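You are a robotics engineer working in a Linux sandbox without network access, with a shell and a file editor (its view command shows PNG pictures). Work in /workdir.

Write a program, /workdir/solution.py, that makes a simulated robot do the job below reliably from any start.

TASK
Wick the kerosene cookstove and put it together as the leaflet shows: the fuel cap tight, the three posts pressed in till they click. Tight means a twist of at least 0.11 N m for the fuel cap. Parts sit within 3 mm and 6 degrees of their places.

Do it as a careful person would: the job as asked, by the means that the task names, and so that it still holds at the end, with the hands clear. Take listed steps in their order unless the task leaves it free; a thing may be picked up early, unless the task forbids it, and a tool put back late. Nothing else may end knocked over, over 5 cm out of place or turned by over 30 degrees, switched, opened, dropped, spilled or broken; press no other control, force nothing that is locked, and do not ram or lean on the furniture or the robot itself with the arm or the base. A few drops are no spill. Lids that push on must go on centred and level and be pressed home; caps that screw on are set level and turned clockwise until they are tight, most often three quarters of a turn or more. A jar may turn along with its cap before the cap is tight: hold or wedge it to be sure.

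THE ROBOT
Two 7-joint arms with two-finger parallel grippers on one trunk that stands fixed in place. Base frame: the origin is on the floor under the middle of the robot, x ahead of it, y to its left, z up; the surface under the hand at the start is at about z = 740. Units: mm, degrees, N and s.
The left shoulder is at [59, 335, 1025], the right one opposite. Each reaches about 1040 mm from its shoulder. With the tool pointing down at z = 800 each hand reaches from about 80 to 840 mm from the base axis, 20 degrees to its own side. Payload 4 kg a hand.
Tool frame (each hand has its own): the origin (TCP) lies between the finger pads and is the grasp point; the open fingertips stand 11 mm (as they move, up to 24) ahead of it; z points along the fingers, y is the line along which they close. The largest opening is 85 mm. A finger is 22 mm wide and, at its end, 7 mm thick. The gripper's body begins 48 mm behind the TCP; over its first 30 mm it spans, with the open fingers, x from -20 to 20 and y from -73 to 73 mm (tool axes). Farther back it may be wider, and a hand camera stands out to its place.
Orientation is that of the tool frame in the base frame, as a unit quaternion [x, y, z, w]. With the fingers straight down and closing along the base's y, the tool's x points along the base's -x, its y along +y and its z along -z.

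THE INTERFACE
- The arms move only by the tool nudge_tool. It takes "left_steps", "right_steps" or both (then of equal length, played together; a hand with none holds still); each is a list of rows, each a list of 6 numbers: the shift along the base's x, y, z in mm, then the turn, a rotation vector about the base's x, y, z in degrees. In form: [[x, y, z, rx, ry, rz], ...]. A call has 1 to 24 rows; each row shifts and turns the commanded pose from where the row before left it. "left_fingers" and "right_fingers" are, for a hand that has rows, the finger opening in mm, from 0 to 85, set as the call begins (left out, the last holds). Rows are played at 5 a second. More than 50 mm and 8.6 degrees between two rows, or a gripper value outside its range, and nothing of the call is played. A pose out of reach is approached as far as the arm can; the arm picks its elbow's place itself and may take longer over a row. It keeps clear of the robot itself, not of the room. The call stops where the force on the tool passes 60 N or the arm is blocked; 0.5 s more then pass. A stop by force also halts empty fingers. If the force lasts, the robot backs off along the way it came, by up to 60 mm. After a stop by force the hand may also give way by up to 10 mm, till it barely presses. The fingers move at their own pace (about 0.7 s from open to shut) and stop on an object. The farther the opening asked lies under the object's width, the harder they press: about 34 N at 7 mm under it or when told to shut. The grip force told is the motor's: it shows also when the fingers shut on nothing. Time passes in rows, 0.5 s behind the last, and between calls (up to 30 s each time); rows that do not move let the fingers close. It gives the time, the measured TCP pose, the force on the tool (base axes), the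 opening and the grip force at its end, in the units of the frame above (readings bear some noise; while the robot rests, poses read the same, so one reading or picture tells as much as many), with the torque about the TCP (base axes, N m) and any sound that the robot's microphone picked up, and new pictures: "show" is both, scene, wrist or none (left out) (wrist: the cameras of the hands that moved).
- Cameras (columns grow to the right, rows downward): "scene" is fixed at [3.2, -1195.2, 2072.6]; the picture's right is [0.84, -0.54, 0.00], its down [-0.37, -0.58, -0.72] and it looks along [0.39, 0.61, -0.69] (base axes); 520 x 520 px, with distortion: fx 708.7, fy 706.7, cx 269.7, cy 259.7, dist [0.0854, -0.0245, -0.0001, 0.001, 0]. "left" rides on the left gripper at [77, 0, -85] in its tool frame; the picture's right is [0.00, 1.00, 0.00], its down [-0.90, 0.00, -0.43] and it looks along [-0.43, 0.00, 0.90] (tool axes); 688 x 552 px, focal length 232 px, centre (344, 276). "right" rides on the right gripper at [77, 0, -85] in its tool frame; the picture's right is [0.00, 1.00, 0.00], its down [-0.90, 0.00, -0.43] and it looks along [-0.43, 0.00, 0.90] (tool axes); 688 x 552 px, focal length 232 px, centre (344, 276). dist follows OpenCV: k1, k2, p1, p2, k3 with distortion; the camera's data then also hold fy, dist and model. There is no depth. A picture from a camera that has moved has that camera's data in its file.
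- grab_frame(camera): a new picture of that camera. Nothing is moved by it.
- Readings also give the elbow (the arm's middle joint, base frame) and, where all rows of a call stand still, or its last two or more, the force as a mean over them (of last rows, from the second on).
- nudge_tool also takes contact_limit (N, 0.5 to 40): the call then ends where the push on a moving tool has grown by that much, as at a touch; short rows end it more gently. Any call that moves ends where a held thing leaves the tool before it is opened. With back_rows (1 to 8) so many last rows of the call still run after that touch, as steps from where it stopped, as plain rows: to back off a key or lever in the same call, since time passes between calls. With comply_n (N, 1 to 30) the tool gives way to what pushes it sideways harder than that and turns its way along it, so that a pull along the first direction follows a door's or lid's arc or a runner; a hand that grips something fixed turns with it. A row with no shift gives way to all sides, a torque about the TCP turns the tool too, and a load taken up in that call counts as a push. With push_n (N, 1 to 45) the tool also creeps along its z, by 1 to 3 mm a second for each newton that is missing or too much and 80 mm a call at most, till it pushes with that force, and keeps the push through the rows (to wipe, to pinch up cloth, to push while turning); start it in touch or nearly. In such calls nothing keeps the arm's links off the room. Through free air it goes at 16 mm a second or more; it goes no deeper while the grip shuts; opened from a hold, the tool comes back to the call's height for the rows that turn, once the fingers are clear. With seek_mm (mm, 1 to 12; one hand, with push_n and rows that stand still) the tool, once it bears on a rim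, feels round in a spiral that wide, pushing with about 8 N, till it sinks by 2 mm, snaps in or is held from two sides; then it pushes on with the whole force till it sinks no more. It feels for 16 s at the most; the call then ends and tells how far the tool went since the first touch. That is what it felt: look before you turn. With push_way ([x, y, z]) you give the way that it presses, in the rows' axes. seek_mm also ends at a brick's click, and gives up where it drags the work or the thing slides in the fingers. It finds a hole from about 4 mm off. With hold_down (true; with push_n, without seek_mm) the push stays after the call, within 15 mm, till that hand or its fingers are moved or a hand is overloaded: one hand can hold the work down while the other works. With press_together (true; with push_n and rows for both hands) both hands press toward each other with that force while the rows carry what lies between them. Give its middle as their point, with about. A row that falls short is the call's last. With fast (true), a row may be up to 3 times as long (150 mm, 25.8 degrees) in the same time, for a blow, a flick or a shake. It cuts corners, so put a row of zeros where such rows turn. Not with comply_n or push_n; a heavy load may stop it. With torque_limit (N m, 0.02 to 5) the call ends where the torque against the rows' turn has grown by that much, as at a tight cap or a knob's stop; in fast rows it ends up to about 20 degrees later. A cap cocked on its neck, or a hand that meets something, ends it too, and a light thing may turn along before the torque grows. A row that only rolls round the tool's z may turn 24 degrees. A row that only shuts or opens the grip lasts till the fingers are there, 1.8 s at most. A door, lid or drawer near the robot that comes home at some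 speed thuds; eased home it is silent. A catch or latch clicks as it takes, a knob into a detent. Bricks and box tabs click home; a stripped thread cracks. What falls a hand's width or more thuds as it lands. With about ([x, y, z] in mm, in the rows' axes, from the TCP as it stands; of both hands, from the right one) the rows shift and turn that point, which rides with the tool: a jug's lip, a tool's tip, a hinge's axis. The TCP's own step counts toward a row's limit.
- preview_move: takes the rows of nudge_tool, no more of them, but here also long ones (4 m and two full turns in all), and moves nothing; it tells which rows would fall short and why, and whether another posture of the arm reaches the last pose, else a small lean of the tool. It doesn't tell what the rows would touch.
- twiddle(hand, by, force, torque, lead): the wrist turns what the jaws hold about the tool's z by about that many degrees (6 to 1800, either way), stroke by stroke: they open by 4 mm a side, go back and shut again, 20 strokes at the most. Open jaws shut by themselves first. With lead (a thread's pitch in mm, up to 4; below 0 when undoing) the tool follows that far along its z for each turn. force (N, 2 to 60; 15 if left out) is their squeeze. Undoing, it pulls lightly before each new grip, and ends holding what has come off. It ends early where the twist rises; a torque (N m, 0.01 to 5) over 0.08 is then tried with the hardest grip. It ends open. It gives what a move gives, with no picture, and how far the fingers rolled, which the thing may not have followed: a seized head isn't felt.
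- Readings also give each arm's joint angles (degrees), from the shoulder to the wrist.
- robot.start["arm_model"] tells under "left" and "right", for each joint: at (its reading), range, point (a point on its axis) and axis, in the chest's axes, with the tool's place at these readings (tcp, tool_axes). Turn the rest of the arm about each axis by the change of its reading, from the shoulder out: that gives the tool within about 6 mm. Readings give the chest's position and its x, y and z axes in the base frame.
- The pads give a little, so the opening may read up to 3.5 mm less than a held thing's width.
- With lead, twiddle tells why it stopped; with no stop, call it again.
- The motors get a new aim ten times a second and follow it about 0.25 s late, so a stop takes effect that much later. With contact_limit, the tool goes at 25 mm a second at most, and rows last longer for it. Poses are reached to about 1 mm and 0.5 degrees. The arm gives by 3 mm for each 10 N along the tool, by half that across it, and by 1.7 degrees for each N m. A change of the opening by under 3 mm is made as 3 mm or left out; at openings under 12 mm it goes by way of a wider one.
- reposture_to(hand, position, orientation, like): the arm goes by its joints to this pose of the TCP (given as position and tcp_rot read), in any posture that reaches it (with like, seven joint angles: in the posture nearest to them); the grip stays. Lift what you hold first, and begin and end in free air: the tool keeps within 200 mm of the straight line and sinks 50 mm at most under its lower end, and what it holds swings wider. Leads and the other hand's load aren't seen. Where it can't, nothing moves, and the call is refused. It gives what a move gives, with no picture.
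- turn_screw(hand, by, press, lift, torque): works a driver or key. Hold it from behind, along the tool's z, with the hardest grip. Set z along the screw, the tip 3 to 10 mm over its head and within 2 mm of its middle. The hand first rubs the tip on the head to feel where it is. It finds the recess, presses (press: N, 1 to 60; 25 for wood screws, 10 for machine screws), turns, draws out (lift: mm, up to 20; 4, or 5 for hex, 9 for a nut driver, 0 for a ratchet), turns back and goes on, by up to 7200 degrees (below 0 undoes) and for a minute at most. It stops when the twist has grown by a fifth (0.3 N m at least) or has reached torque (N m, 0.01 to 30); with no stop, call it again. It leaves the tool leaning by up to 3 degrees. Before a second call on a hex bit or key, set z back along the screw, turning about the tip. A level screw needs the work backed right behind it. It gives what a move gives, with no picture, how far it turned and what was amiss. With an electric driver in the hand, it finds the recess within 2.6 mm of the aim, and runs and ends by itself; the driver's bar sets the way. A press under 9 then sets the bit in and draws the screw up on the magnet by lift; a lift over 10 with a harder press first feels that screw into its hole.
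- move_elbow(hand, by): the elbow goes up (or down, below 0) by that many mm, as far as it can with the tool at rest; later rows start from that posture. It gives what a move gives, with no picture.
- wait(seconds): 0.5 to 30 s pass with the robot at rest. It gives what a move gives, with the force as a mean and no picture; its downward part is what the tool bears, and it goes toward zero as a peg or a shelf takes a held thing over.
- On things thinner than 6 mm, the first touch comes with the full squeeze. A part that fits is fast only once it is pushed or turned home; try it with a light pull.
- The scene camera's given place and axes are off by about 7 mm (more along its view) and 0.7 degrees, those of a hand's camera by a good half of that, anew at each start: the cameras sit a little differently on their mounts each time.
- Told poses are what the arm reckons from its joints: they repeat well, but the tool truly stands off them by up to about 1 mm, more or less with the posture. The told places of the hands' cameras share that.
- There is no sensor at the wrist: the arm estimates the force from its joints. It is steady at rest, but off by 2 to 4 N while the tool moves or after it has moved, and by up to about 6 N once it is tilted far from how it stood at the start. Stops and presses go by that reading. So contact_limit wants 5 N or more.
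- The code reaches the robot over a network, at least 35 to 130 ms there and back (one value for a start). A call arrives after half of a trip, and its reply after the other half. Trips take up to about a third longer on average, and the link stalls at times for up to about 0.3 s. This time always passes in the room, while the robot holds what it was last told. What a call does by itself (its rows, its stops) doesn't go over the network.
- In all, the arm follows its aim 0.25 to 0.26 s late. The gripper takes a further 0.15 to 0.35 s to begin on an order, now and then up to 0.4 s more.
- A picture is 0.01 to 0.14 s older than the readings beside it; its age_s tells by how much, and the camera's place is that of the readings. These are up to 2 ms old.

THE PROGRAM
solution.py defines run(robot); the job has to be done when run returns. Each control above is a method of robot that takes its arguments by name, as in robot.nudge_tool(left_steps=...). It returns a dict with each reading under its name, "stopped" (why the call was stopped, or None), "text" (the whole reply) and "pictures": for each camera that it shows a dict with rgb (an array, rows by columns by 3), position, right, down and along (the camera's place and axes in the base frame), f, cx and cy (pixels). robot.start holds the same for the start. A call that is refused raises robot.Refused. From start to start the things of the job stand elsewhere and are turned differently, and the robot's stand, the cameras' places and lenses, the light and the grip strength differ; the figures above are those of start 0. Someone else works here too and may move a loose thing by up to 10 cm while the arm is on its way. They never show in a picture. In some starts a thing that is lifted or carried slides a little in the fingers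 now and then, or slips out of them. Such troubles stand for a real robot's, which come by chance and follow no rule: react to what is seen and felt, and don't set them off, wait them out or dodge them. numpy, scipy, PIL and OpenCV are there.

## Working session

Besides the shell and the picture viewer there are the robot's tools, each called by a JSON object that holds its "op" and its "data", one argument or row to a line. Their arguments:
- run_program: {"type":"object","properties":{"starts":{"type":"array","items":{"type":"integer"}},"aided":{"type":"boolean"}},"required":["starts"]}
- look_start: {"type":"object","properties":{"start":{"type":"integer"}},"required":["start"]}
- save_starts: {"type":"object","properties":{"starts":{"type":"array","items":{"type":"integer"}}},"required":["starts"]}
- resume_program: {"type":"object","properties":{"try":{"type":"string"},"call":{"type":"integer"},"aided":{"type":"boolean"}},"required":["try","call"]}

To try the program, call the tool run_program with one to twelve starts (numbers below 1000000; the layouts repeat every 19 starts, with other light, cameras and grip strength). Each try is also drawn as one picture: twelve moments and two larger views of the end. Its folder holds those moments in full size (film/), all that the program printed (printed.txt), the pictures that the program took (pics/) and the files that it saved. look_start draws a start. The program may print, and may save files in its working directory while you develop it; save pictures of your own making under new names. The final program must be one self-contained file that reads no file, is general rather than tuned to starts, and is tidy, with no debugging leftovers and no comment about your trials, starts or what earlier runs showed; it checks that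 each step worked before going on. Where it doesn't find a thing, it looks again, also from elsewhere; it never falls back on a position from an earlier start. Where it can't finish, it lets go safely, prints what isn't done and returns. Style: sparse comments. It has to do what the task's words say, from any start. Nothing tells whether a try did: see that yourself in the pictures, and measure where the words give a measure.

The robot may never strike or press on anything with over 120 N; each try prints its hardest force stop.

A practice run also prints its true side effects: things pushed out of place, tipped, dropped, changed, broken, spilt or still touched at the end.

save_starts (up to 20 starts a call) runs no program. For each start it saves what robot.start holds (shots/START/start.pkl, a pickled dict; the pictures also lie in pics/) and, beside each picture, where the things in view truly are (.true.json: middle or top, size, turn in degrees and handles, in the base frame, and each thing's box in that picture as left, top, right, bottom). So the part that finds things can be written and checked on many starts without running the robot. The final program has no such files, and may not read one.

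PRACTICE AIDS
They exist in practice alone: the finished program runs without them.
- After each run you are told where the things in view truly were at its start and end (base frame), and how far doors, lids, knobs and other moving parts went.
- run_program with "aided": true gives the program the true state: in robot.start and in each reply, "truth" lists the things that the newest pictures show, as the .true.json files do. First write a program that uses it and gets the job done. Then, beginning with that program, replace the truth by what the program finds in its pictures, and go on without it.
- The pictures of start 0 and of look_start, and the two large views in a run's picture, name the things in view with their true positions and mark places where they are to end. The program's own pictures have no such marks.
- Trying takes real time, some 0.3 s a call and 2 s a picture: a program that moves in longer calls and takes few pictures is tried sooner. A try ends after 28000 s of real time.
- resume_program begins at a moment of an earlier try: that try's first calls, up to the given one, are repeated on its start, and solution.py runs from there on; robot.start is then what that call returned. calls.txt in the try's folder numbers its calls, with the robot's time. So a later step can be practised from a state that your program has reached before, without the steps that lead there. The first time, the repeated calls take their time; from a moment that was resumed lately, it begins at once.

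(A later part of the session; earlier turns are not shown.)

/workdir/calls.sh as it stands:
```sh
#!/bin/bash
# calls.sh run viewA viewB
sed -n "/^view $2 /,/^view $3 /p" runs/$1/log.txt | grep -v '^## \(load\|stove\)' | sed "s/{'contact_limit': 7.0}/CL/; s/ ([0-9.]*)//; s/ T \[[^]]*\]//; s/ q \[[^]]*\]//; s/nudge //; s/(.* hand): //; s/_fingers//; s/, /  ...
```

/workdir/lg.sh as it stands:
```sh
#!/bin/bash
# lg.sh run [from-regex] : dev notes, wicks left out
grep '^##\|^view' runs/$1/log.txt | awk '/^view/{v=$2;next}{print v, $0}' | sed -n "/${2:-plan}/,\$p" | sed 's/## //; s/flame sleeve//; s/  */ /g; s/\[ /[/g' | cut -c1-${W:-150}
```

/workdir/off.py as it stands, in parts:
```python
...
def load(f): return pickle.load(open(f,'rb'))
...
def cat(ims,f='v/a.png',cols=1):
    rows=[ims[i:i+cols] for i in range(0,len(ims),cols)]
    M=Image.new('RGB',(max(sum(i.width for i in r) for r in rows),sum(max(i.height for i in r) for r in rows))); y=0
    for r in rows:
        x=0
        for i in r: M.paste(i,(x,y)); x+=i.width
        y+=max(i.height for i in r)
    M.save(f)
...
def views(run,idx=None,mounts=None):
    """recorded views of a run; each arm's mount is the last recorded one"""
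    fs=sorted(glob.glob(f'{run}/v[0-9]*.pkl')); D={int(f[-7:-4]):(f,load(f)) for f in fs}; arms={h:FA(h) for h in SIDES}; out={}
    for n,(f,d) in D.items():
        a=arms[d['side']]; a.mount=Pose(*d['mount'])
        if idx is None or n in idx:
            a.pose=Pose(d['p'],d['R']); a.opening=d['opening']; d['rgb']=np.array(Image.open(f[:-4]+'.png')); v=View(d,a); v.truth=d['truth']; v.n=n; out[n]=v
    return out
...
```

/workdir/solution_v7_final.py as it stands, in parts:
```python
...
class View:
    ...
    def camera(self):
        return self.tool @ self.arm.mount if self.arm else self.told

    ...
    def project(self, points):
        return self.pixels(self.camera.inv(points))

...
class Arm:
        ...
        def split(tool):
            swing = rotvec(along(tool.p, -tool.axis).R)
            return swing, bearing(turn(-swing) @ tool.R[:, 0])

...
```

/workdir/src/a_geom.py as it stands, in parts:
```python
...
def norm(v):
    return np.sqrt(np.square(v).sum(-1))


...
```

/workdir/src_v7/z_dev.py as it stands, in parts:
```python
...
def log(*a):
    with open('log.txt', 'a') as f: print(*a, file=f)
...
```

{"op": "run_program", "data": {
  "starts": [0,9,14,4],
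  "aided": true
}}

```text
start 0: the program ran to its end; ended at 1452 s after 674 calls; force stops 0; side effects: none; picture: runs/038_start0/film.png
truly, at the start (base frame, mm): cotton wick middle [595.0, 105.0, 781.0], turned -90.0 degrees; cotton wick middle [595.0, 153.0, 781.0], turned -90.0 degrees; cotton wick middle [595.0, 201.0, 781.0], turned -90.0 degrees; cotton wick middle [595.0, 249.0, 781.0], turned -90.0 degrees; cotton wick middle [547.0, 105.0, 781.0], turned -90.0 degrees; cotton wick middle [547.0, 153.0, 781.0], turned -90.0 degrees; cotton wick middle [547.0, 201.0, 781.0], turned -90.0 degrees; cotton wick middle [547.0, 249.0, 781.0], turned -90.0 degrees; narrow flame sleeve middle [497.0, -213.0, 782.0], turned -106.0 degrees; flame spreader middle [659.0, -239.0, 764.0], turned -8.0 degrees; wide flame sleeve middle [760.0, -450.0, 793.0], turned 65.0 degrees; burner casing middle [778.0, -255.0, 799.0], turned -90.0 degrees; pot ring middle [715.0, 209.0, 764.0], turned -89.0 degrees; fuel cap middle [591.0, -420.0, 761.0], turned -116.0 degrees; stove post middle [565.0, -220.0, 820.0], turned -90.0 degrees; stove post middle [565.0, -280.0, 820.0], turned -90.0 degrees
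truly, at the end (base frame, mm): cotton wick middle [701.0, -85.0, 841.0], turned -88.0 degrees; cotton wick middle [675.0, -24.0, 841.0], turned -91.0 degrees; cotton wick middle [650.0, -85.0, 841.0], turned -166.0 degrees; cotton wick middle [577.0, 212.0, 756.0], turned -39.0 degrees; cotton wick middle [711.0, -60.0, 841.0], turned -165.0 degrees; cotton wick middle [701.0, -35.0, 841.0], turned 164.0 degrees; cotton wick middle [675.0, -96.0, 841.0], turned -14.0 degrees; cotton wick middle [650.0, -34.0, 841.0], turned -29.0 degrees; narrow flame sleeve middle [497.0, -213.0, 782.0], turned -106.0 degrees; flame spreader middle [659.0, -239.0, 764.0], turned -8.0 degrees; wide flame sleeve middle [760.0, -450.0, 793.0], turned 65.0 degrees; burner casing middle [778.0, -255.0, 799.0], turned -90.0 degrees; pot ring middle [715.0, 209.0, 764.0], turned -89.0 degrees; fuel cap middle [591.0, -420.0, 761.0], turned -116.0 degrees; stove post middle [565.0, -220.0, 820.0], turned -90.0 degrees; stove post middle [565.0, -280.0, 820.0], turned -90.0 degrees
drop
the wick is out of reach; trying again
the wick is out of reach; trying again
drop
drop
the wick is out of reach; trying again
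the wick is out of reach; trying again
the fingers missed the wick; trying again
the fingers missed the wick; trying again
the fingers missed the wick; trying again
the fingers missed the wick; trying again
drop
the wick is out of reach; trying again
the wick is out of reach; trying again
the wick is out of reach; trying again
the wick is out of reach; trying again
the wick is out of reach; trying again
the wick is not where it was; trying again
the wick is not where it was; trying again
the wick is out of reach; trying again
the wick is out of reach; trying again
the wick is not where it was; trying again
the wick is out of reach; trying again
the wick is out of reach; trying again
the fingers missed the wick; trying again
the wick is out of reach; trying again
HOPELESS 7 the wick is not in its place

start 9: the program ran to its end; ended at 744 s after 472 calls; force stops 0; side effects: none; picture: runs/038_start9/film.png
truly, at the start (base frame, mm): cotton wick middle [545.0, 155.0, 781.0], turned -90.0 degrees; cotton wick middle [545.0, 203.0, 781.0], turned -90.0 degrees; cotton wick middle [545.0, 251.0, 781.0], turned -90.0 degrees; cotton wick middle [545.0, 299.0, 781.0], turned -90.0 degrees; cotton wick middle [497.0, 155.0, 781.0], turned -90.0 degrees; cotton wick middle [497.0, 203.0, 781.0], turned -90.0 degrees; cotton wick middle [497.0, 251.0, 781.0], turned -90.0 degrees; cotton wick middle [497.0, 299.0, 781.0], turned -90.0 degrees; narrow flame sleeve middle [615.0, -190.0, 787.0], turned -90.0 degrees; flame spreader middle [610.0, -280.0, 764.0], turned -90.0 degrees; wide flame sleeve middle [779.0, -381.0, 791.0], turned 106.0 degrees; burner casing middle [728.0, -205.0, 799.0], turned -90.0 degrees; pot ring middle [685.0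, 250.0, 764.0], turned -90.0 degrees; fuel cap middle [531.0, -357.0, 761.0], turned -55.0 degrees; stove post middle [515.0, -170.0, 820.0], turned -90.0 degrees; stove post middle [515.0, -230.0, 820.0], turned -90.0 degrees
truly, at the end (base frame, mm): cotton wick middle [442.0, -438.0, 744.0], turned -8.0 degrees; narrow flame sleeve middle [615.0, -190.0, 787.0], turned -90.0 degrees; flame spreader middle [610.0, -280.0, 764.0], turned -90.0 degrees; wide flame sleeve middle [779.0, -382.0, 791.0], turned 106.0 degrees; burner casing middle [728.0, -205.0, 799.0], turned -90.0 degrees; pot ring middle [685.0, 250.0, 764.0], turned -90.0 degrees; fuel cap middle [531.0, -357.0, 761.0], turned -55.0 degrees; stove post middle [515.0, -170.0, 820.0], turned -90.0 degrees; stove post middle [515.0, -230.0, 820.0], turned -90.0 degrees; stove post middle [515.0, -290.0, 820.0], turned -90.0 degrees
drop
the wick is not where it was; trying again
the fingers missed the wick; trying again
the fingers missed the wick; trying again
the fingers missed the wick; trying again
the fingers missed the wick; trying again
the fingers missed the wick; trying again
the fingers missed the wick; trying again
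the fingers missed the wick; trying again
the fingers missed the wick; trying again
the fingers missed the wick; trying again
the fingers missed the wick; trying again
the fingers missed the wick; trying again
the fingers missed the wick; trying again
HOPELESS 7 the wick is not in its place

start 14: the program ran to its end; ended at 792 s after 522 calls; force stops 0; side effects: none; picture: runs/038_start14/film.png
truly, at the start (base frame, mm): cotton wick middle [595.0, 55.0, 781.0], turned -90.0 degrees; cotton wick middle [595.0, 103.0, 781.0], turned -90.0 degrees; cotton wick middle [595.0, 151.0, 781.0], turned -90.0 degrees; cotton wick middle [595.0, 199.0, 781.0], turned -90.0 degrees; cotton wick middle [547.0, 55.0, 781.0], turned -90.0 degrees; cotton wick middle [547.0, 103.0, 781.0], turned -90.0 degrees; cotton wick middle [547.0, 151.0, 781.0], turned -90.0 degrees; cotton wick middle [547.0, 199.0, 781.0], turned -90.0 degrees; narrow flame sleeve middle [691.0, -507.0, 787.0], turned -176.0 degrees; flame spreader middle [580.0, -484.0, 764.0], turned -109.0 degrees; wide flame sleeve middle [805.0, -521.0, 789.0], turned 21.0 degrees; burner casing middle [778.0, -305.0, 799.0], turned -90.0 degrees; pot ring middle [769.0, 234.0, 764.0], turned 9.0 degrees; fuel cap middle [733.0, -411.0, 761.0], turned 100.0 degrees; stove post middle [565.0, -270.0, 820.0], turned -90.0 degrees; stove post middle [565.0, -330.0, 820.0], turned -90.0 degrees
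truly, at the end (base frame, mm): cotton wick middle [701.0, -135.0, 841.0], turned -141.0 degrees; cotton wick middle [675.0, -146.0, 841.0], turned -66.0 degrees; cotton wick middle [650.0, -135.0, 841.0], turned -30.0 degrees; cotton wick middle [471.0, 359.0, 744.0], turned 0.0 degrees; cotton wick middle [711.0, -110.0, 841.0], turned -165.0 degrees; cotton wick middle [701.0, -84.0, 841.0], turned -179.0 degrees; cotton wick middle [675.0, -74.0, 841.0], turned -44.0 degrees; cotton wick middle [649.0, -84.0, 841.0], turned -166.0 degrees; narrow flame sleeve middle [691.0, -507.0, 787.0], turned -176.0 degrees; flame spreader middle [580.0, -484.0, 764.0], turned -109.0 degrees; wide flame sleeve middle [805.0, -521.0, 789.0], turned 21.0 degrees; burner casing middle [778.0, -305.0, 799.0], turned -90.0 degrees; pot ring middle [769.0, 234.0, 764.0], turned 9.0 degrees; fuel cap middle [733.0, -411.0, 761.0], turned 100.0 degrees; stove post middle [565.0, -270.0, 820.0], turned -90.0 degrees; stove post middle [565.0, -330.0, 820.0], turned -90.0 degrees
drop
drop
drop
the wick slipped out of the hand; trying again
the fingers missed the wick; trying again
the fingers missed the wick; trying again
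the fingers missed the wick; trying again
the fingers missed the wick; trying again
the fingers missed the wick; trying again
the fingers missed the wick; trying again
the fingers missed the wick; trying again
the fingers missed the wick; trying again
the fingers missed the wick; trying again
the fingers missed the wick; trying again
the fingers missed the wick; trying again
the fingers missed the wick; trying again
the fingers missed the wick; trying again
HOPELESS 7 the wick is not in its place

start 4: the program ran to its end; ended at 1206 s after 531 calls; force stops 0; side effects: none; picture: runs/038_start4/film.png
truly, at the start (base frame, mm): cotton wick middle [545.0, 155.0, 781.0], turned -90.0 degrees; cotton wick middle [545.0, 203.0, 781.0], turned -90.0 degrees; cotton wick middle [545.0, 251.0, 781.0], turned -90.0 degrees; cotton wick middle [545.0, 299.0, 781.0], turned -90.0 degrees; cotton wick middle [497.0, 155.0, 781.0], turned -90.0 degrees; cotton wick middle [497.0, 203.0, 781.0], turned -90.0 degrees; cotton wick middle [497.0, 251.0, 781.0], turned -90.0 degrees; cotton wick middle [497.0, 299.0, 781.0], turned -90.0 degrees; narrow flame sleeve middle [615.0, -190.0, 787.0], turned -90.0 degrees; flame spreader middle [458.0, -111.0, 760.0], turned 85.0 degrees; wide flame sleeve middle [801.0, -404.0, 788.0], turned 55.0 degrees; burner casing middle [728.0, -205.0, 799.0], turned -90.0 degrees; pot ring middle [670.0, 310.0, 764.0], turned -176.0 degrees; fuel cap middle [641.0, -354.0, 761.0], turned -26.0 degrees; stove post middle [515.0, -170.0, 820.0], turned -90.0 degrees; stove post middle [515.0, -230.0, 820.0], turned -90.0 degrees
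truly, at the end (base frame, mm): cotton wick middle [651.0, -35.0, 841.0], turned -74.0 degrees; cotton wick middle [547.0, 276.0, 756.0], turned 105.0 degrees; cotton wick middle [625.0, 26.0, 841.0], turned -75.0 degrees; cotton wick middle [599.0, 16.0, 841.0], turned -149.0 degrees; cotton wick middle [661.0, -10.0, 841.0], turned -151.0 degrees; cotton wick middle [651.0, 16.0, 841.0], turned 149.0 degrees; cotton wick middle [625.0, -46.0, 841.0], turned 0.0 degrees; cotton wick middle [600.0, -35.0, 841.0], turned -30.0 degrees; narrow flame sleeve middle [615.0, -190.0, 787.0], turned -90.0 degrees; flame spreader middle [458.0, -111.0, 760.0], turned 85.0 degrees; wide flame sleeve middle [801.0, -404.0, 788.0], turned 55.0 degrees; burner casing middle [471.0, -469.0, 787.0], turned 149.0 degrees; pot ring middle [670.0, 310.0, 764.0], turned -176.0 degrees; fuel cap middle [641.0, -354.0, 761.0], turned -26.0 degrees; stove post middle [515.0, -170.0, 820.0], turned -90.0 degrees; stove post middle [515.0, -230.0, 820.0], turned -90.0 degrees
drop
the wick is out of reach; trying again
the wick is out of reach; trying again
the wick is out of reach; trying again
the wick is out of reach; trying again
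the wick is out of reach; trying again
the wick is out of reach; trying again
the wick is not where it was; trying again
the wick is out of reach; trying again
the wick is not where it was; trying again
the wick is out of reach; trying again
the wick is out of reach; trying again
the wick is out of reach; trying again
the wick is not where it was; trying again
HOPELESS 7 the wick is not in its place
```

```bash
cd /workdir; wc -l solution.py; for r in 038_start9 038_start14; do echo == $r; W=170 ./lg.sh $r DROP | grep -v ' load \| stove \| lower ' | tail -n +1 | awk 'NR<=46' ; done
```

```text
1870 solution.py
== 038_start9
29 DROP wick [-90. 223. 111.]
33 search wick [0.42 0.36 0.35 0.35 0.33 0.29]
33 perch wick [(np.float64(0.71), 162, [-125, 237, 4], 93), (np.float64(0.69), 166, [-125, 237, 4], 87), (np.float64(0.68), 162, [-124, 237, 7], 87), (np.float64(0.56), 1
33 plan wick ('left', 0.7, 15) [496. 250.3 752. ] ax[0. 0. 1.] yaw0.0
34 again wick in its holder 0.55 [0.2 0.2 0. ] err[-0.8 -0.5 0. ] tilt 0.0/0
36 plan wick ('left', 0.3, 15) [544.4 250.9 752. ] ax[0. 0. 1.] yaw0.0
37 again wick in its holder 0.61 [-0.1 -0.2 0. ] err[-0.7 -0.3 0. ] tilt 0.0/0
39 plan wick ('left', 0.5, 15) [496.3 298.6 752. ] ax[0. 0. 1.] yaw0.0
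40 again wick in its holder 0.54 [0.1 -0. 0. ] err[-0.6 -0.5 0. ] tilt 0.0/0
42 plan wick ('left', 0.3, 15) [544.4 298.7 752. ] ax[0. 0. 1.] yaw0.0
43 again wick in its holder 0.56 [0.3 -0.3 0. ] err[-0.4 -0.6 0. ] tilt 0.0/0
45 plan wick None [474.4 239.4 757.7] ax[0.904 -0.425 -0.046] yaw69.4
45 detour wick right 13.2 [510.9 -441.5 744. ] ax[0. -1. 0.] yaw45.0
46 again wick 0.56 [0.4 -0. -0.2] err[0.3 -0.3 -0.1] tilt 93.2/90
47 plan wick ('right', 5.6, 58) [510.9 -441.5 744. ] ax[0. -1. 0.] yaw45.0
48 again wick 0.37 [0.3 -2.1 0. ] err[4.9 -1.6 0. ] tilt 90.0/90
52 search wick [0.79 0.79 0.78 0.5 0.35 0.32 0.3 ]
52 plan wick ('right', 6.3, 58) [510.5 -442.9 744. ] ax[-0.176 -0.984 0. ] yaw-10.1
53 again wick 0.67 [1. 0.9 0. ] err[-0.2 0.6 0. ] tilt 90.0/90
57 search wick [0.74 0.74 0.74 0.41 0.29 0.27 0.26 0.26]
57 plan wick ('right', 7.1, 58) [426.7 -520.8 743.9] ax[0.342 0.94 -0. ] yaw-20.0
58 again wick 0.69 [0.6 1.1 0. ] err[0.6 1.5 -0.1] tilt 90.0/90
62 search wick [0.8 0.8 0.8 0.43 0.36 0.36 0.34]
62 plan wick ('right', 7.8, 58) [427.2 -519.8 743.9] ax[0.367 0.93 -0. ] yaw-21.5
63 again wick 0.71 [0.4 1.1 0. ] err[0.5 0.2 -0.1] tilt 90.0/90
67 search wick [0.8 0.8 0.8 0.43 0.34 0.34 0.3 ]
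67 plan wick ('right', 8.5, 58) [427.9 -517.8 743.9] ax[0.349 0.937 -0. ] yaw-20.4
68 again wick 0.70 [0.2 1. 0. ] err[0.5 0.3 -0.1] tilt 90.0/90
72 search wick [0.8 0.8 0.79 0.4 0.35 0.34 0.32 0.31]
72 plan wick ('right', 9.2, 58) [428.2 -516.7 743.9] ax[0.37 0.929 -0. ] yaw-21.7
73 again wick 0.69 [-0.1 0.8 0. ] err[0.2 0.9 -0.1] tilt 90.0/90
77 search wick [0.74 0.74 0.74 0.43 0.21 0.2 0.2 ]
77 plan wick ('right', 9.8, 58) [396.4 -477.2 744. ] ax[0.173 0.985 0. ] yaw-10.0
78 again wick 0.68 [-0.4 -0.2 0. ] err[-0.3 -1. -0. ] tilt 90.0/90
82 search wick [0.78 0.78 0.78 0.47 0.35 0.34 0.26]
82 plan wick ('right', 10.5, 58) [396.4 -475.3 744. ] ax[0.18 0.984 0. ] yaw-10.4
83 again wick 0.69 [-0.2 -1.1 0. ] err[-0. -1. -0.] tilt 90.0/90
87 search wick [0.78 0.78 0.78 0.45 0.41 0.4 0.4 ]
87 plan wick ('right', 11.3, 58) [438.2 -415.7 744. ] ax[-0.024 -1. -0. ] yaw-1.4
88 again wick 0.63 [1.1 0.7 0. ] err[0.3 1. -0. ] tilt 90.0/90
92 search wick [0.75 0.75 0.75 0.41 0.36 0.35 0.33]
92 plan wick ('left', 11.5, 58) [439.4 -413.8 744. ] ax[-0.041 -0.999 0. ] yaw-2.4
93 again wick 0.70 [-0.4 -0. 0. ] err[-0.9 -0.8 0. ] tilt 90.0/90
97 search wick [0.73 0.73 0.73 0.39 0.34 0.33 0.32]
97 plan wick ('right', 11.9, 58) [439.7 -415.8 744. ] ax[-0.052 -0.999 0. ] yaw-3.0
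98 again wick 0.65 [0.3 0.9 0. ] err[0.7 0.1 0. ] tilt 90.0/90
== 038_start14
29 DROP wick [-112. 245. 117.]
33 search wick [0.78 0.37 0.35 0.35 0.35]
33 plan wick ('left', 1.6, 28) [562.4 130.3 752. ] ax[0. 0. 1.] yaw0.0
34 again wick 0.70 [1.2 -0.5 0. ] err[-1.4 -0.3 0. ] tilt 0.0/0
36 plan wick ('left', 0.7, 15) [545.5 151.2 752. ] ax[0. 0. 1.] yaw0.0
37 again wick in its holder 0.52 [0.2 0.1 0. ] err[-1.3 0.4 0. ] tilt 0.0/0
39 plan wick ('left', 0.8, 28) [593.6 151.2 752. ] ax[0. 0. 1.] yaw0.0
40 again wick in its holder 0.67 [-0.2 0.3 0. ] err[-1.6 0.5 0. ] tilt 0.0/0
42 plan wick ('left', 0.5, 15) [545.5 199. 752. ] ax[0. 0. 1.] yaw0.0
43 again wick in its holder 0.62 [0.1 -0.3 0. ] err[-1.4 -0.3 0. ] tilt 0.0/0
45 plan wick ('left', 0.7, 15) [593.4 199. 752. ] ax[0. 0. 1.] yaw0.0
46 again wick in its holder 0.55 [0.2 0.1 0. ] err[-1.4 0.1 0. ] tilt 0.0/0
46 DROP wick [-106. 194. 99.]
50 search wick [0.76 0.35 0.34 0.34 0.34]
50 plan wick ('left', 0.6, 15) [568.9 81. 752. ] ax[0. 0. 1.] yaw0.0
51 again wick 0.70 [0.3 -0.7 0. ] err[-1.8 -0.7 0. ] tilt 0.0/0
51 DROP wick [-103. 232. 88.]
55 search wick [0.38 0.37 0.37 0.37]
55 perch wick [(np.float64(0.74), 153, [-96, 218, 30], 10), (np.float64(0.73), 159, [-96, 218, 33], 10), (np.float64(0.37), 142, [-42, -34, 95], 62), (np.float64(0.37), 4
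55 plan wick None [574.9 111.6 756.6] ax[0.125 -0.121 0.985] yaw0.3
55 detour wick left 3.4 [477.6 338.9 744. ] ax[0. -1. 0.] yaw-161.6
56 again wick 0.74 [-0.5 -0. -2.5] err[-1.7 0.4 1.6] tilt 10.0/10
60 search wick [0.77 0.77 0.77 0.38 0.35 0.32]
60 plan wick ('left', 5.3, 58) [467.3 344.2 744. ] ax[-0. -1. -0.] yaw-0.0
61 again wick 0.77 [1.6 1.7 0. ] err[-1.4 2. -0. ] tilt 90.0/90
65 search wick [0.81 0.81 0.36 0.31 0.31 0.3 ]
65 plan wick ('left', 5.9, 58) [475.7 346.9 744. ] ax[-0.06 -0.998 0. ] yaw-3.5
66 again wick 0.76 [1. 0.9 0. ] err[-1.1 0.8 0. ] tilt 90.0/90
70 search wick [0.8 0.8 0.8 0.37 0.33 0.3 ]
70 plan wick ('left', 6.7, 58) [472.2 289.9 743.9] ax[0.07 0.998 -0. ] yaw-4.0
71 again wick 0.76 [1.4 1.8 0. ] err[-0.6 1.6 -0.1] tilt 90.0/90
75 search wick [0.79 0.79 0.35 0.34 0.32 0.32]
75 plan wick ('left', 7.4, 58) [466.3 350.4 744. ] ax[0.103 -0.995 -0. ] yaw5.9
76 again wick 0.72 [1.6 2.5 0. ] err[-1.6 2. -0. ] tilt 90.0/90
80 search wick [0.76 0.76 0.39 0.35 0.34 0.33 0.33 0.31]
80 plan wick ('left', 8.1, 58) [463.5 353.8 743.8] ax[0.142 -0.99 0. ] yaw8.1
81 again wick 0.76 [0.4 2.6 0. ] err[-1.9 1.7 -0.2] tilt 90.0/90
85 search wick [0.75 0.75 0.39 0.38 0.34 0.34]
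85 plan wick ('left', 8.8, 58) [463.2 363.7 744. ] ax[0.088 -0.996 -0. ] yaw5.0
86 again wick 0.74 [1. 1.4 0. ] err[-1.2 1.2 -0. ] tilt 90.0/90
90 search wick [0.81 0.81 0.4 0.36 0.34 0.3 ]
90 plan wick ('left', 9.5, 58) [462.8 366.5 743.8] ax[0.102 -0.995 0. ] yaw5.9
91 again wick 0.76 [1.1 1.6 0. ] err[-1.6 1.2 -0.2] tilt 90.0/90
95 search wick [0.8 0.8 0.36 0.34 0.32 0.31]
95 plan wick ('left', 10.2, 58) [462.9 367.7 743.8] ax[0.098 -0.995 0. ] yaw5.6
96 again wick 0.75 [0.8 1.7 0. ] err[-1.6 1.6 -0.2] tilt 90.0/90
```

```bash
cd /workdir && W=150 ./calls.sh 038_start14 61 62 | grep -v '^#-' | head -30; echo; W=150 ./calls.sh 038_start14 71 72 | grep -v '^#-' | head -16; echo; W=150 ./calls.sh 038_start9 53 54 | grep -v '^#-' | head -16; echo OLD; grep -l "plan wick ('left', .*, 58)" runs/030*/log.txt runs/028*/log.txt
```

```text
view 61 left
## again wick 0.77 [1.6 1.7 0. ] err[-1.4  2.  -0. ] tilt 90.0/90
262 l 1  t 429.4 [467.4 254.7 807.1] F [0.9 -1.0 1.5] o 13.5 
263 l 12 CL t 432.4 [467.3 280.5 768.0] F [0.4 -0.4 3.1] o 13.5 
264 l 1  t 433.2 [467.8 279.8 767.3] F [0.1 -1.2 2.8] o 13.5 
265 l 1  t 434.0 [468.2 280.2 767.5] F [-0.3 -1.1 1.6] o 13.5 
266 l 1 {'left': 0.0} t 435.4 [468.4 280.0 768.2] F [0.1 -1.3 3.3] o 0.0 
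267 l 1 {'left': 14.0} t 436.4 [468.3 280.1 767.0] F [-0.8 -1.0 0.6] o 14.1 
268 l 3  t 437.6 [468.0 280.0 792.7] F [0.0 -0.1 -0.9] o 14.1 
269 l 2  t 438.6 [468.4 279.7 832.6] F [0.0 -0.4 0.6] o 14.1 
270 l 4  t 440.7 [469.0 279.3 938.1] F [0.3 -0.6 2.1] o 14.1 
271 l 15 {'left': 85.0} t 444.3 [489.9 309.3 1020.3] F [-1.2 -1.1 2.0] o 84.9 
272 l 2 {'left': 85.0} t 445.3 [491.0 309.7 1020.1] F [0.1 -0.2 0.8] o 84.9 
view 62 left

view 71 left
## again wick 0.76 [1.4 1.8 0. ] err[-0.6  1.6 -0.1] tilt 90.0/90
303 l 1  t 490.6 [471.7 258.6 808.2] F [-0.7 -0.8 0.8] o 14.1 
304 l 1  t 491.4 [471.5 258.5 806.8] F [-0.4 -0.6 0.3] o 14.1 
305 l 12 CL t 494.4 [472.6 284.3 767.7] F [1.0 -0.5 1.6] o 14.1 
306 l 1  t 495.2 [472.7 283.9 768.1] F [0.8 -0.5 1.6] o 14.1 
307 l 1 {'left': 0.0} t 496.6 [473.0 283.5 768.3] F [1.9 -1.2 1.6] o 0.0 
308 l 1 {'left': 14.0} t 497.8 [472.7 283.8 767.9] F [1.0 -0.3 0.8] o 14.1 
309 l 3  t 499.0 [472.5 283.9 792.8] F [1.0 0.3 1.0] o 14.1 
310 l 2  t 500.7 [473.0 283.9 832.5] F [1.5 -1.5 1.4] o 14.1 
311 l 4  t 502.1 [473.9 284.5 938.9] F [1.0 0.6 2.2] o 14.1 
312 l 15 {'left': 85.0} t 505.7 [498.6 310.9 1020.1] F [-0.8 -0.8 2.3] o 85.2 
313 l 2  t 506.7 [497.8 309.7 1019.9] F [-1.2 -0.5 2.2] o 85.2 
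314 l 2 {'left': 85.0} t 507.7 [497.1 310.3 1019.4] F [0.4 -0.5 -0.1] o 85.2 
view 72 left

view 53 right
## again wick 0.67 [1.  0.9 0. ] err[-0.2  0.6  0. ] tilt 90.0/90
228 r 1  t 388.3 [493.4 -531.1 806.9] F [0.1 1.4 0.8] o 14.0 
229 r 12 CL t 391.2 [498.5 -506.9 767.9] F [0.9 0.0 -0.4] o 14.0 
230 r 1 {'right': 0.0} t 392.4 [498.4 -507.0 767.9] F [0.8 0.0 -0.5] o 0.0 
231 r 1 {'right': 14.0} t 393.6 [498.4 -507.0 767.9] F [0.7 0.1 -0.6] o 14.0 
232 r 3  t 394.8 [498.5 -507.4 793.4] F [0.5 0.0 -1.2] o 14.0 
233 r 2  t 395.7 [497.9 -507.4 833.1] F [1.1 0.0 1.5] o 14.0 
234 r 4  t 397.2 [497.3 -507.2 940.0] F [-0.1 -0.3 0.3] o 14.0 
235 r 16 {'right': 85.0} t 401.0 [528.6 -417.2 1020.2] F [-0.1 0.0 -1.1] o 85.1 
236 r 2  t 402.0 [528.0 -418.2 1018.8] F [-0.6 0.2 0.4] o 85.1 
237 r 1 {'right': 85.0} t 402.8 [527.8 -418.1 1019.7] F [-0.4 -0.2 -0.2] o 85.1 
view 54 right
OLD
```

```bash
cd /workdir && for r in 038_start0 038_start4; do echo == $r; W=130 ./lg.sh $r DROP | grep -v ' load \| stove \| lower \|in its holder\| search \| seated' | sed 's/np.float64//g' | grep -v "plan wick ('left', [01]" | awk 'NR<=44' ; done
```

```text
== 038_start0
29 DROP wick [-88. 247. 94.]
33 perch wick [((0.49), 20, [54, 10, 83], 87), ((0.37), 187, [32, 10, 106], 91), ((0.37), 136, [52, 
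33 plan wick None [736.7 -78.3 833.5] ax[-0.263 0.963 0.054] yaw14.4
37 perch wick [((0.51), 25, [59, 5, 70], 73), ((0.41), 186, [32, 10, 105], 91), ((0.38), 186, [27, 2
37 plan wick None [743.5 -80.9 813.6] ax[-0.327 0.897 0.298] yaw13.0
45 again wick 0.67 [0.1 0.4 0. ] err[-0. -0.5 0. ] tilt 0.0/0
54 DROP wick [-114. 273. 139.]
58 perch wick [((0.77), 146, [-112, 267, 29], 1), ((0.38), 167, [18, 40, 125], 61), ((0.33), 163, [2
59 again wick 0.76 [1. 0.9 -0. ] err[-0.3 -0. 0.5] tilt 0.6/0
59 DROP wick [-117. 276. 131.]
63 perch wick [((0.71), 159, [-83, 291, 8], 80), ((0.7), 165, [-84, 291, 6], 82), ((0.57), 171, [-84
63 plan wick None [562.2 227.9 753.9] ax[0.985 0.097 0.139] yaw-22.5
67 perch wick [((0.7), 165, [-84, 291, 6], 80), ((0.7), 164, [-83, 291, 7], 82), ((0.61), 170, [-84,
67 plan wick None [562.4 227.8 753.3] ax[0.98 0.097 0.173] yaw-17.8
71 perch wick [((0.75), 163, [-83, 291, 4], 92), ((0.7), 166, [-84, 290, 7], 83), ((0.6), 170, [-84,
71 plan wick None [620.1 234.1 757.5] ax[-0.993 -0.115 -0.038] yaw-176.7
71 detour wick left 8.9 [478.9 388.7 744. ] ax[0. -1. 0.] yaw45.0
72 again wick 0.68 [-0.2 0.1 0.2] err[0.1 -0.2 0.7] tilt 92.0/90
73 plan wick ('left', 5.2, 58) [478.9 388.7 744. ] ax[0. -1. 0.] yaw45.0
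74 again wick 0.70 [0.1 -0.3 0. ] err[-0.9 0.4 0. ] tilt 90.0/90
78 plan wick ('left', 6.0, 58) [478.6 332. 743.9] ax[0.058 0.998 -0. ] yaw-3.3
79 again wick 0.70 [-0.5 -0.9 0. ] err[-1.1 -1. -0.1] tilt 90.0/90
83 plan wick ('left', 6.7, 58) [477.7 333.5 743.9] ax[0.11 0.994 -0. ] yaw-6.3
84 again wick 0.73 [-0.4 -1. 0. ] err[-0.7 -1.7 -0.1] tilt 90.0/90
88 plan wick ('left', 7.4, 58) [477.1 334.3 743.9] ax[0.074 0.997 -0. ] yaw-4.2
89 again wick 0.71 [-0.1 -1.9 0. ] err[-0.9 -2.7 -0.1] tilt 90.0/90
93 plan wick None [525.9 443.4 744. ] ax[-0.08 -0.997 0. ] yaw-4.6
93 detour wick left 4.7 [546.5 248.8 752. ] ax[0. 0. 1.] yaw-120.0
94 again wick 0.78 [0.6 -0.7 0. ] err[0. -1.2 0. ] tilt 90.0/90
96 DROP wick [-105. 269. 156.]
100 perch wick [((0.7), 153, [-98, 271, 9], 78), ((0.49), 181, [-95, 273, 28], 53), ((0.4), 99, [42,
100 plan wick None [559.6 189.1 754.7] ax[0.6 0.775 0.2 ] yaw-28.6
104 perch wick [((0.61), 151, [-98, 271, 7], 80), ((0.57), 147, [-97, 272, 7], 77), ((0.5), 180, [-9
104 plan wick None [558.9 188.9 754.1] ax[0.604 0.776 0.182] yaw-29.6
108 perch wick [((0.71), 144, [-98, 272, 3], 90), ((0.54), 179, [-94, 274, 26], 48), ((0.51), 167, [
108 plan wick None [559. 188.7 755.3] ax[0.614 0.79 0.005] yaw-37.7
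112 perch wick [((0.7), 148, [-98, 271, 3], 89), ((0.66), 157, [-98, 271, 7], 78), ((0.5), 163, [-97
112 plan wick None [559. 188.4 755. ] ax[0.612 0.791 0.011] yaw-37.4
116 perch wick [((0.65), 153, [-98, 272, 9], 79), ((0.54), 165, [-98, 272, 15], 74), ((0.49), 182, [
116 plan wick None [559.4 189.2 755.1] ax[0.605 0.773 0.191] yaw-29.3
120 perch wick [((0.59), 157, [-99, 271, 6], 82), ((0.48), 160, [-98, 271, 16], 69), ((0.45), 65, [5
120 plan wick None [524.7 153.5 756. ] ax[0.004 -1. 0. ] yaw0.2
120 detour wick left 3.4 [484.5 14.2 743.9] ax[-0.866 -0.5 -0. ] yaw120.0
121 again wick 0.38 [1.1 0.7 0. ] err[-51.2 -86.8 0. ] tilt 90.0/90
== 038_start4
29 DROP wick [-110. 286. 162.]
33 perch wick [((0.83), 172, [-77, 286, 3], 90), ((0.82), 172, [-77, 286, 3], 90), ((0.8), 172, [-77
45 plan wick None [575.9 283.1 755.1] ax[-0.967 -0.255 0.003] yaw-74.7
49 perch wick [((0.81), 173, [-77, 286, 4], 91), ((0.81), 172, [-77, 286, 4], 89), ((0.79), 172, [-7
49 plan wick None [519.8 268.5 756.7] ax[0.967 0.255 -0.019] yaw-79.2
53 perch wick [((0.79), 167, [-76, 286, 4], 87), ((0.78), 169, [-76, 286, 4], 93), ((0.76), 172, [-7
53 plan wick None [576.3 283.3 754.4] ax[-0.966 -0.254 0.049] yaw-64.9
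57 perch wick [((0.82), 171, [-77, 286, 4], 88), ((0.81), 173, [-77, 286, 4], 91), ((0.8), 172, [-77
57 plan wick None [520. 268.5 756.9] ax[0.966 0.257 -0.022] yaw-79.8
61 perch wick [((0.82), 173, [-77, 286, 3], 91), ((0.81), 171, [-77, 286, 3], 88), ((0.77), 172, [-7
61 plan wick None [519.9 268.5 756.1] ax[0.967 0.253 -0.024] yaw-80.4
65 perch wick [((0.81), 172, [-77, 286, 4], 91), ((0.81), 171, [-76, 286, 4], 89), ((0.79), 172, [-7
69 perch wick [((0.74), 165, [-77, 286, 4], 89), ((0.74), 164, [-77, 286, 4], 91), ((0.73), 167, [-7
69 plan wick None [474.7 220.7 752.2] ax[0.001 -1. 0.014] yaw0.1
73 perch wick [((0.81), 172, [-77, 286, 3], 88), ((0.8), 173, [-77, 286, 3], 92), ((0.78), 172, [-77
77 perch wick [((0.72), 164, [-77, 286, 4], 92), ((0.71), 164, [-77, 286, 4], 89), ((0.7), 167, [-76
81 perch wick [((0.51), 74, [25, -48, 135], 28), ((0.37), 159, [43, -73, 74], 90), ((0.33), 144, [43
81 plan wick None [650.8 -45. 861.8] ax[-0.053 -0.463 0.885] yaw-1.5
81 detour wick right 3.5 [530. -440.8 744. ] ax[0. -1. 0.] yaw-161.6
82 again wick 0.12 [-0.6 -0.2 -1.4] err[-2.4 -22.9 45.4] tilt 26.3/0
86 perch wick [((0.44), 70, [-116, -266, 72], 79), ((0.43), 64, [-120, -276, 61], 82), ((0.43), 56, 
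90 perch wick [((0.76), 165, [-77, 286, 4], 92), ((0.75), 169, [-78, 286, 5], 89), ((0.75), 166, [-7
94 perch wick [((0.44), 70, [25, -49, 137], 28), ((0.41), 155, [43, -74, 75], 87), ((0.39), 156, [44
97 perch wick [((0.48), 70, [45, -76, 74], 93), ((0.45), 84, [48, -81, 74], 88), ((0.4), 27, [47, -7
97 plan wick None [675.7 -51. 755.7] ax[0.411 -0.912 -0. ] yaw24.3
101 perch wick [((0.44), 59, [-124, -286, 47], 62), ((0.43), 70, [-115, -264, 70], 86), ((0.43), 64,
105 perch wick [((0.72), 167, [-76, 286, 5], 91), ((0.71), 168, [-76, 286, 6], 91), ((0.71), 167, [-
109 perch wick [((0.6), 75, [24, -50, 134], 31), ((0.37), 161, [44, -74, 74], 88), ((0.36), 164, [44
109 plan wick None [650.7 -45.1 861.5] ax[-0.064 -0.514 0.855] yaw-1.9
109 detour wick right 4.3 [530. -440.8 744. ] ax[0. -1. 0.] yaw-161.6
110 again wick 0.17 [-0.6 -0.2 -1.2] err[-2.4 -25.2 44. ] tilt 31.3/0
114 perch wick [((0.43), 64, [-124, -288, 37], 61), ((0.42), 58, [-119, -275, 67], 70), ((0.41), 66,
118 perch wick [((0.69), 166, [-76, 286, 4], 91), ((0.69), 165, [-76, 286, 4], 89), ((0.68), 167, [-
118 plan wick None [474.6 220.4 752.9] ax[0.006 -1. -0.001] yaw0.3
122 perch wick [((0.44), 56, [-121, -278, 67], 63), ((0.42), 66, [-117, -266, 72], 80), ((0.42), 65,
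126 perch wick [((0.74), 165, [-77, 286, 4], 92), ((0.73), 164, [-77, 286, 4], 89), ((0.72), 165, [-
130 perch wick [((0.54), 72, [24, -48, 137], 28), ((0.41), 82, [47, -65, 57], 78), ((0.4), 174, [41,
133 perch wick [((0.47), 71, [46, -75, 73], 90), ((0.38), 86, [43, -79, 82], 80), ((0.36), 129, [-40
133 plan wick None [680. -48.6 755.8] ax[0.282 -0.959 0. ] yaw16.4
137 perch wick [((0.4), 66, [-119, -274, 61], 82), ((0.4), 57, [-120, -276, 67], 67), ((0.39), 51, [
141 perch wick [((0.74), 165, [-77, 286, 4], 91), ((0.73), 165, [-77, 286, 4], 90), ((0.72), 166, [-
145 perch wick [((0.54), 72, [25, -47, 136], 25), ((0.42), 90, [2, -56, 142], 43), ((0.38), 157, [44
148 perch wick [((0.57), 11, [63, -66, 4], 92), ((0.42), 85, [26, -16, 132], 46), ((0.39), 91, [28, 
148 plan wick None [473.8 198.9 752.2] ax[0.009 1. 0.005] yaw-0.5
```

```bash
cd /workdir && cat > t42.py <<'EOF'
import sys,glob,re
from PIL import Image,ImageDraw
from off import *
# t42.py runglob : crop of the rack in the first sweep after each drop
ims=[]
for run in sorted(glob.glob('runs/'+sys.argv[1])):
    v=0
    for l in open(run+'/log.txt'):
        if l.startswith('view'): v=int(l.split()[1])
        if l.startswith('## DROP') and os.path.exists(f'{run}/v{v+4:03d}.pkl'):
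            V=views(run,set(range(v+1,v+5))); d=load(f'{run}/v{v+1:03d}.pkl')
            C=np.mean([p for n,p,R,f in d['things'] if n=='wick holder'],0)+(10,0,10)
            w=min(V.values(),key=lambda w:norm((w.camera.p-C)[:2])); u=w.project(C[None])[0].round().astype(int)
            im=Image.fromarray(w.rgb).crop((u[0]-90,u[1]-60,u[0]+90,u[1]+60)).resize((360,240),Image.BICUBIC); ImageDraw.Draw(im).text((3,3),f'{run[9:]} v{v}'); ims.append(im)
cat(ims,cols=4)
EOF
python3 t42.py '038*'
```

```text
(no output)
```

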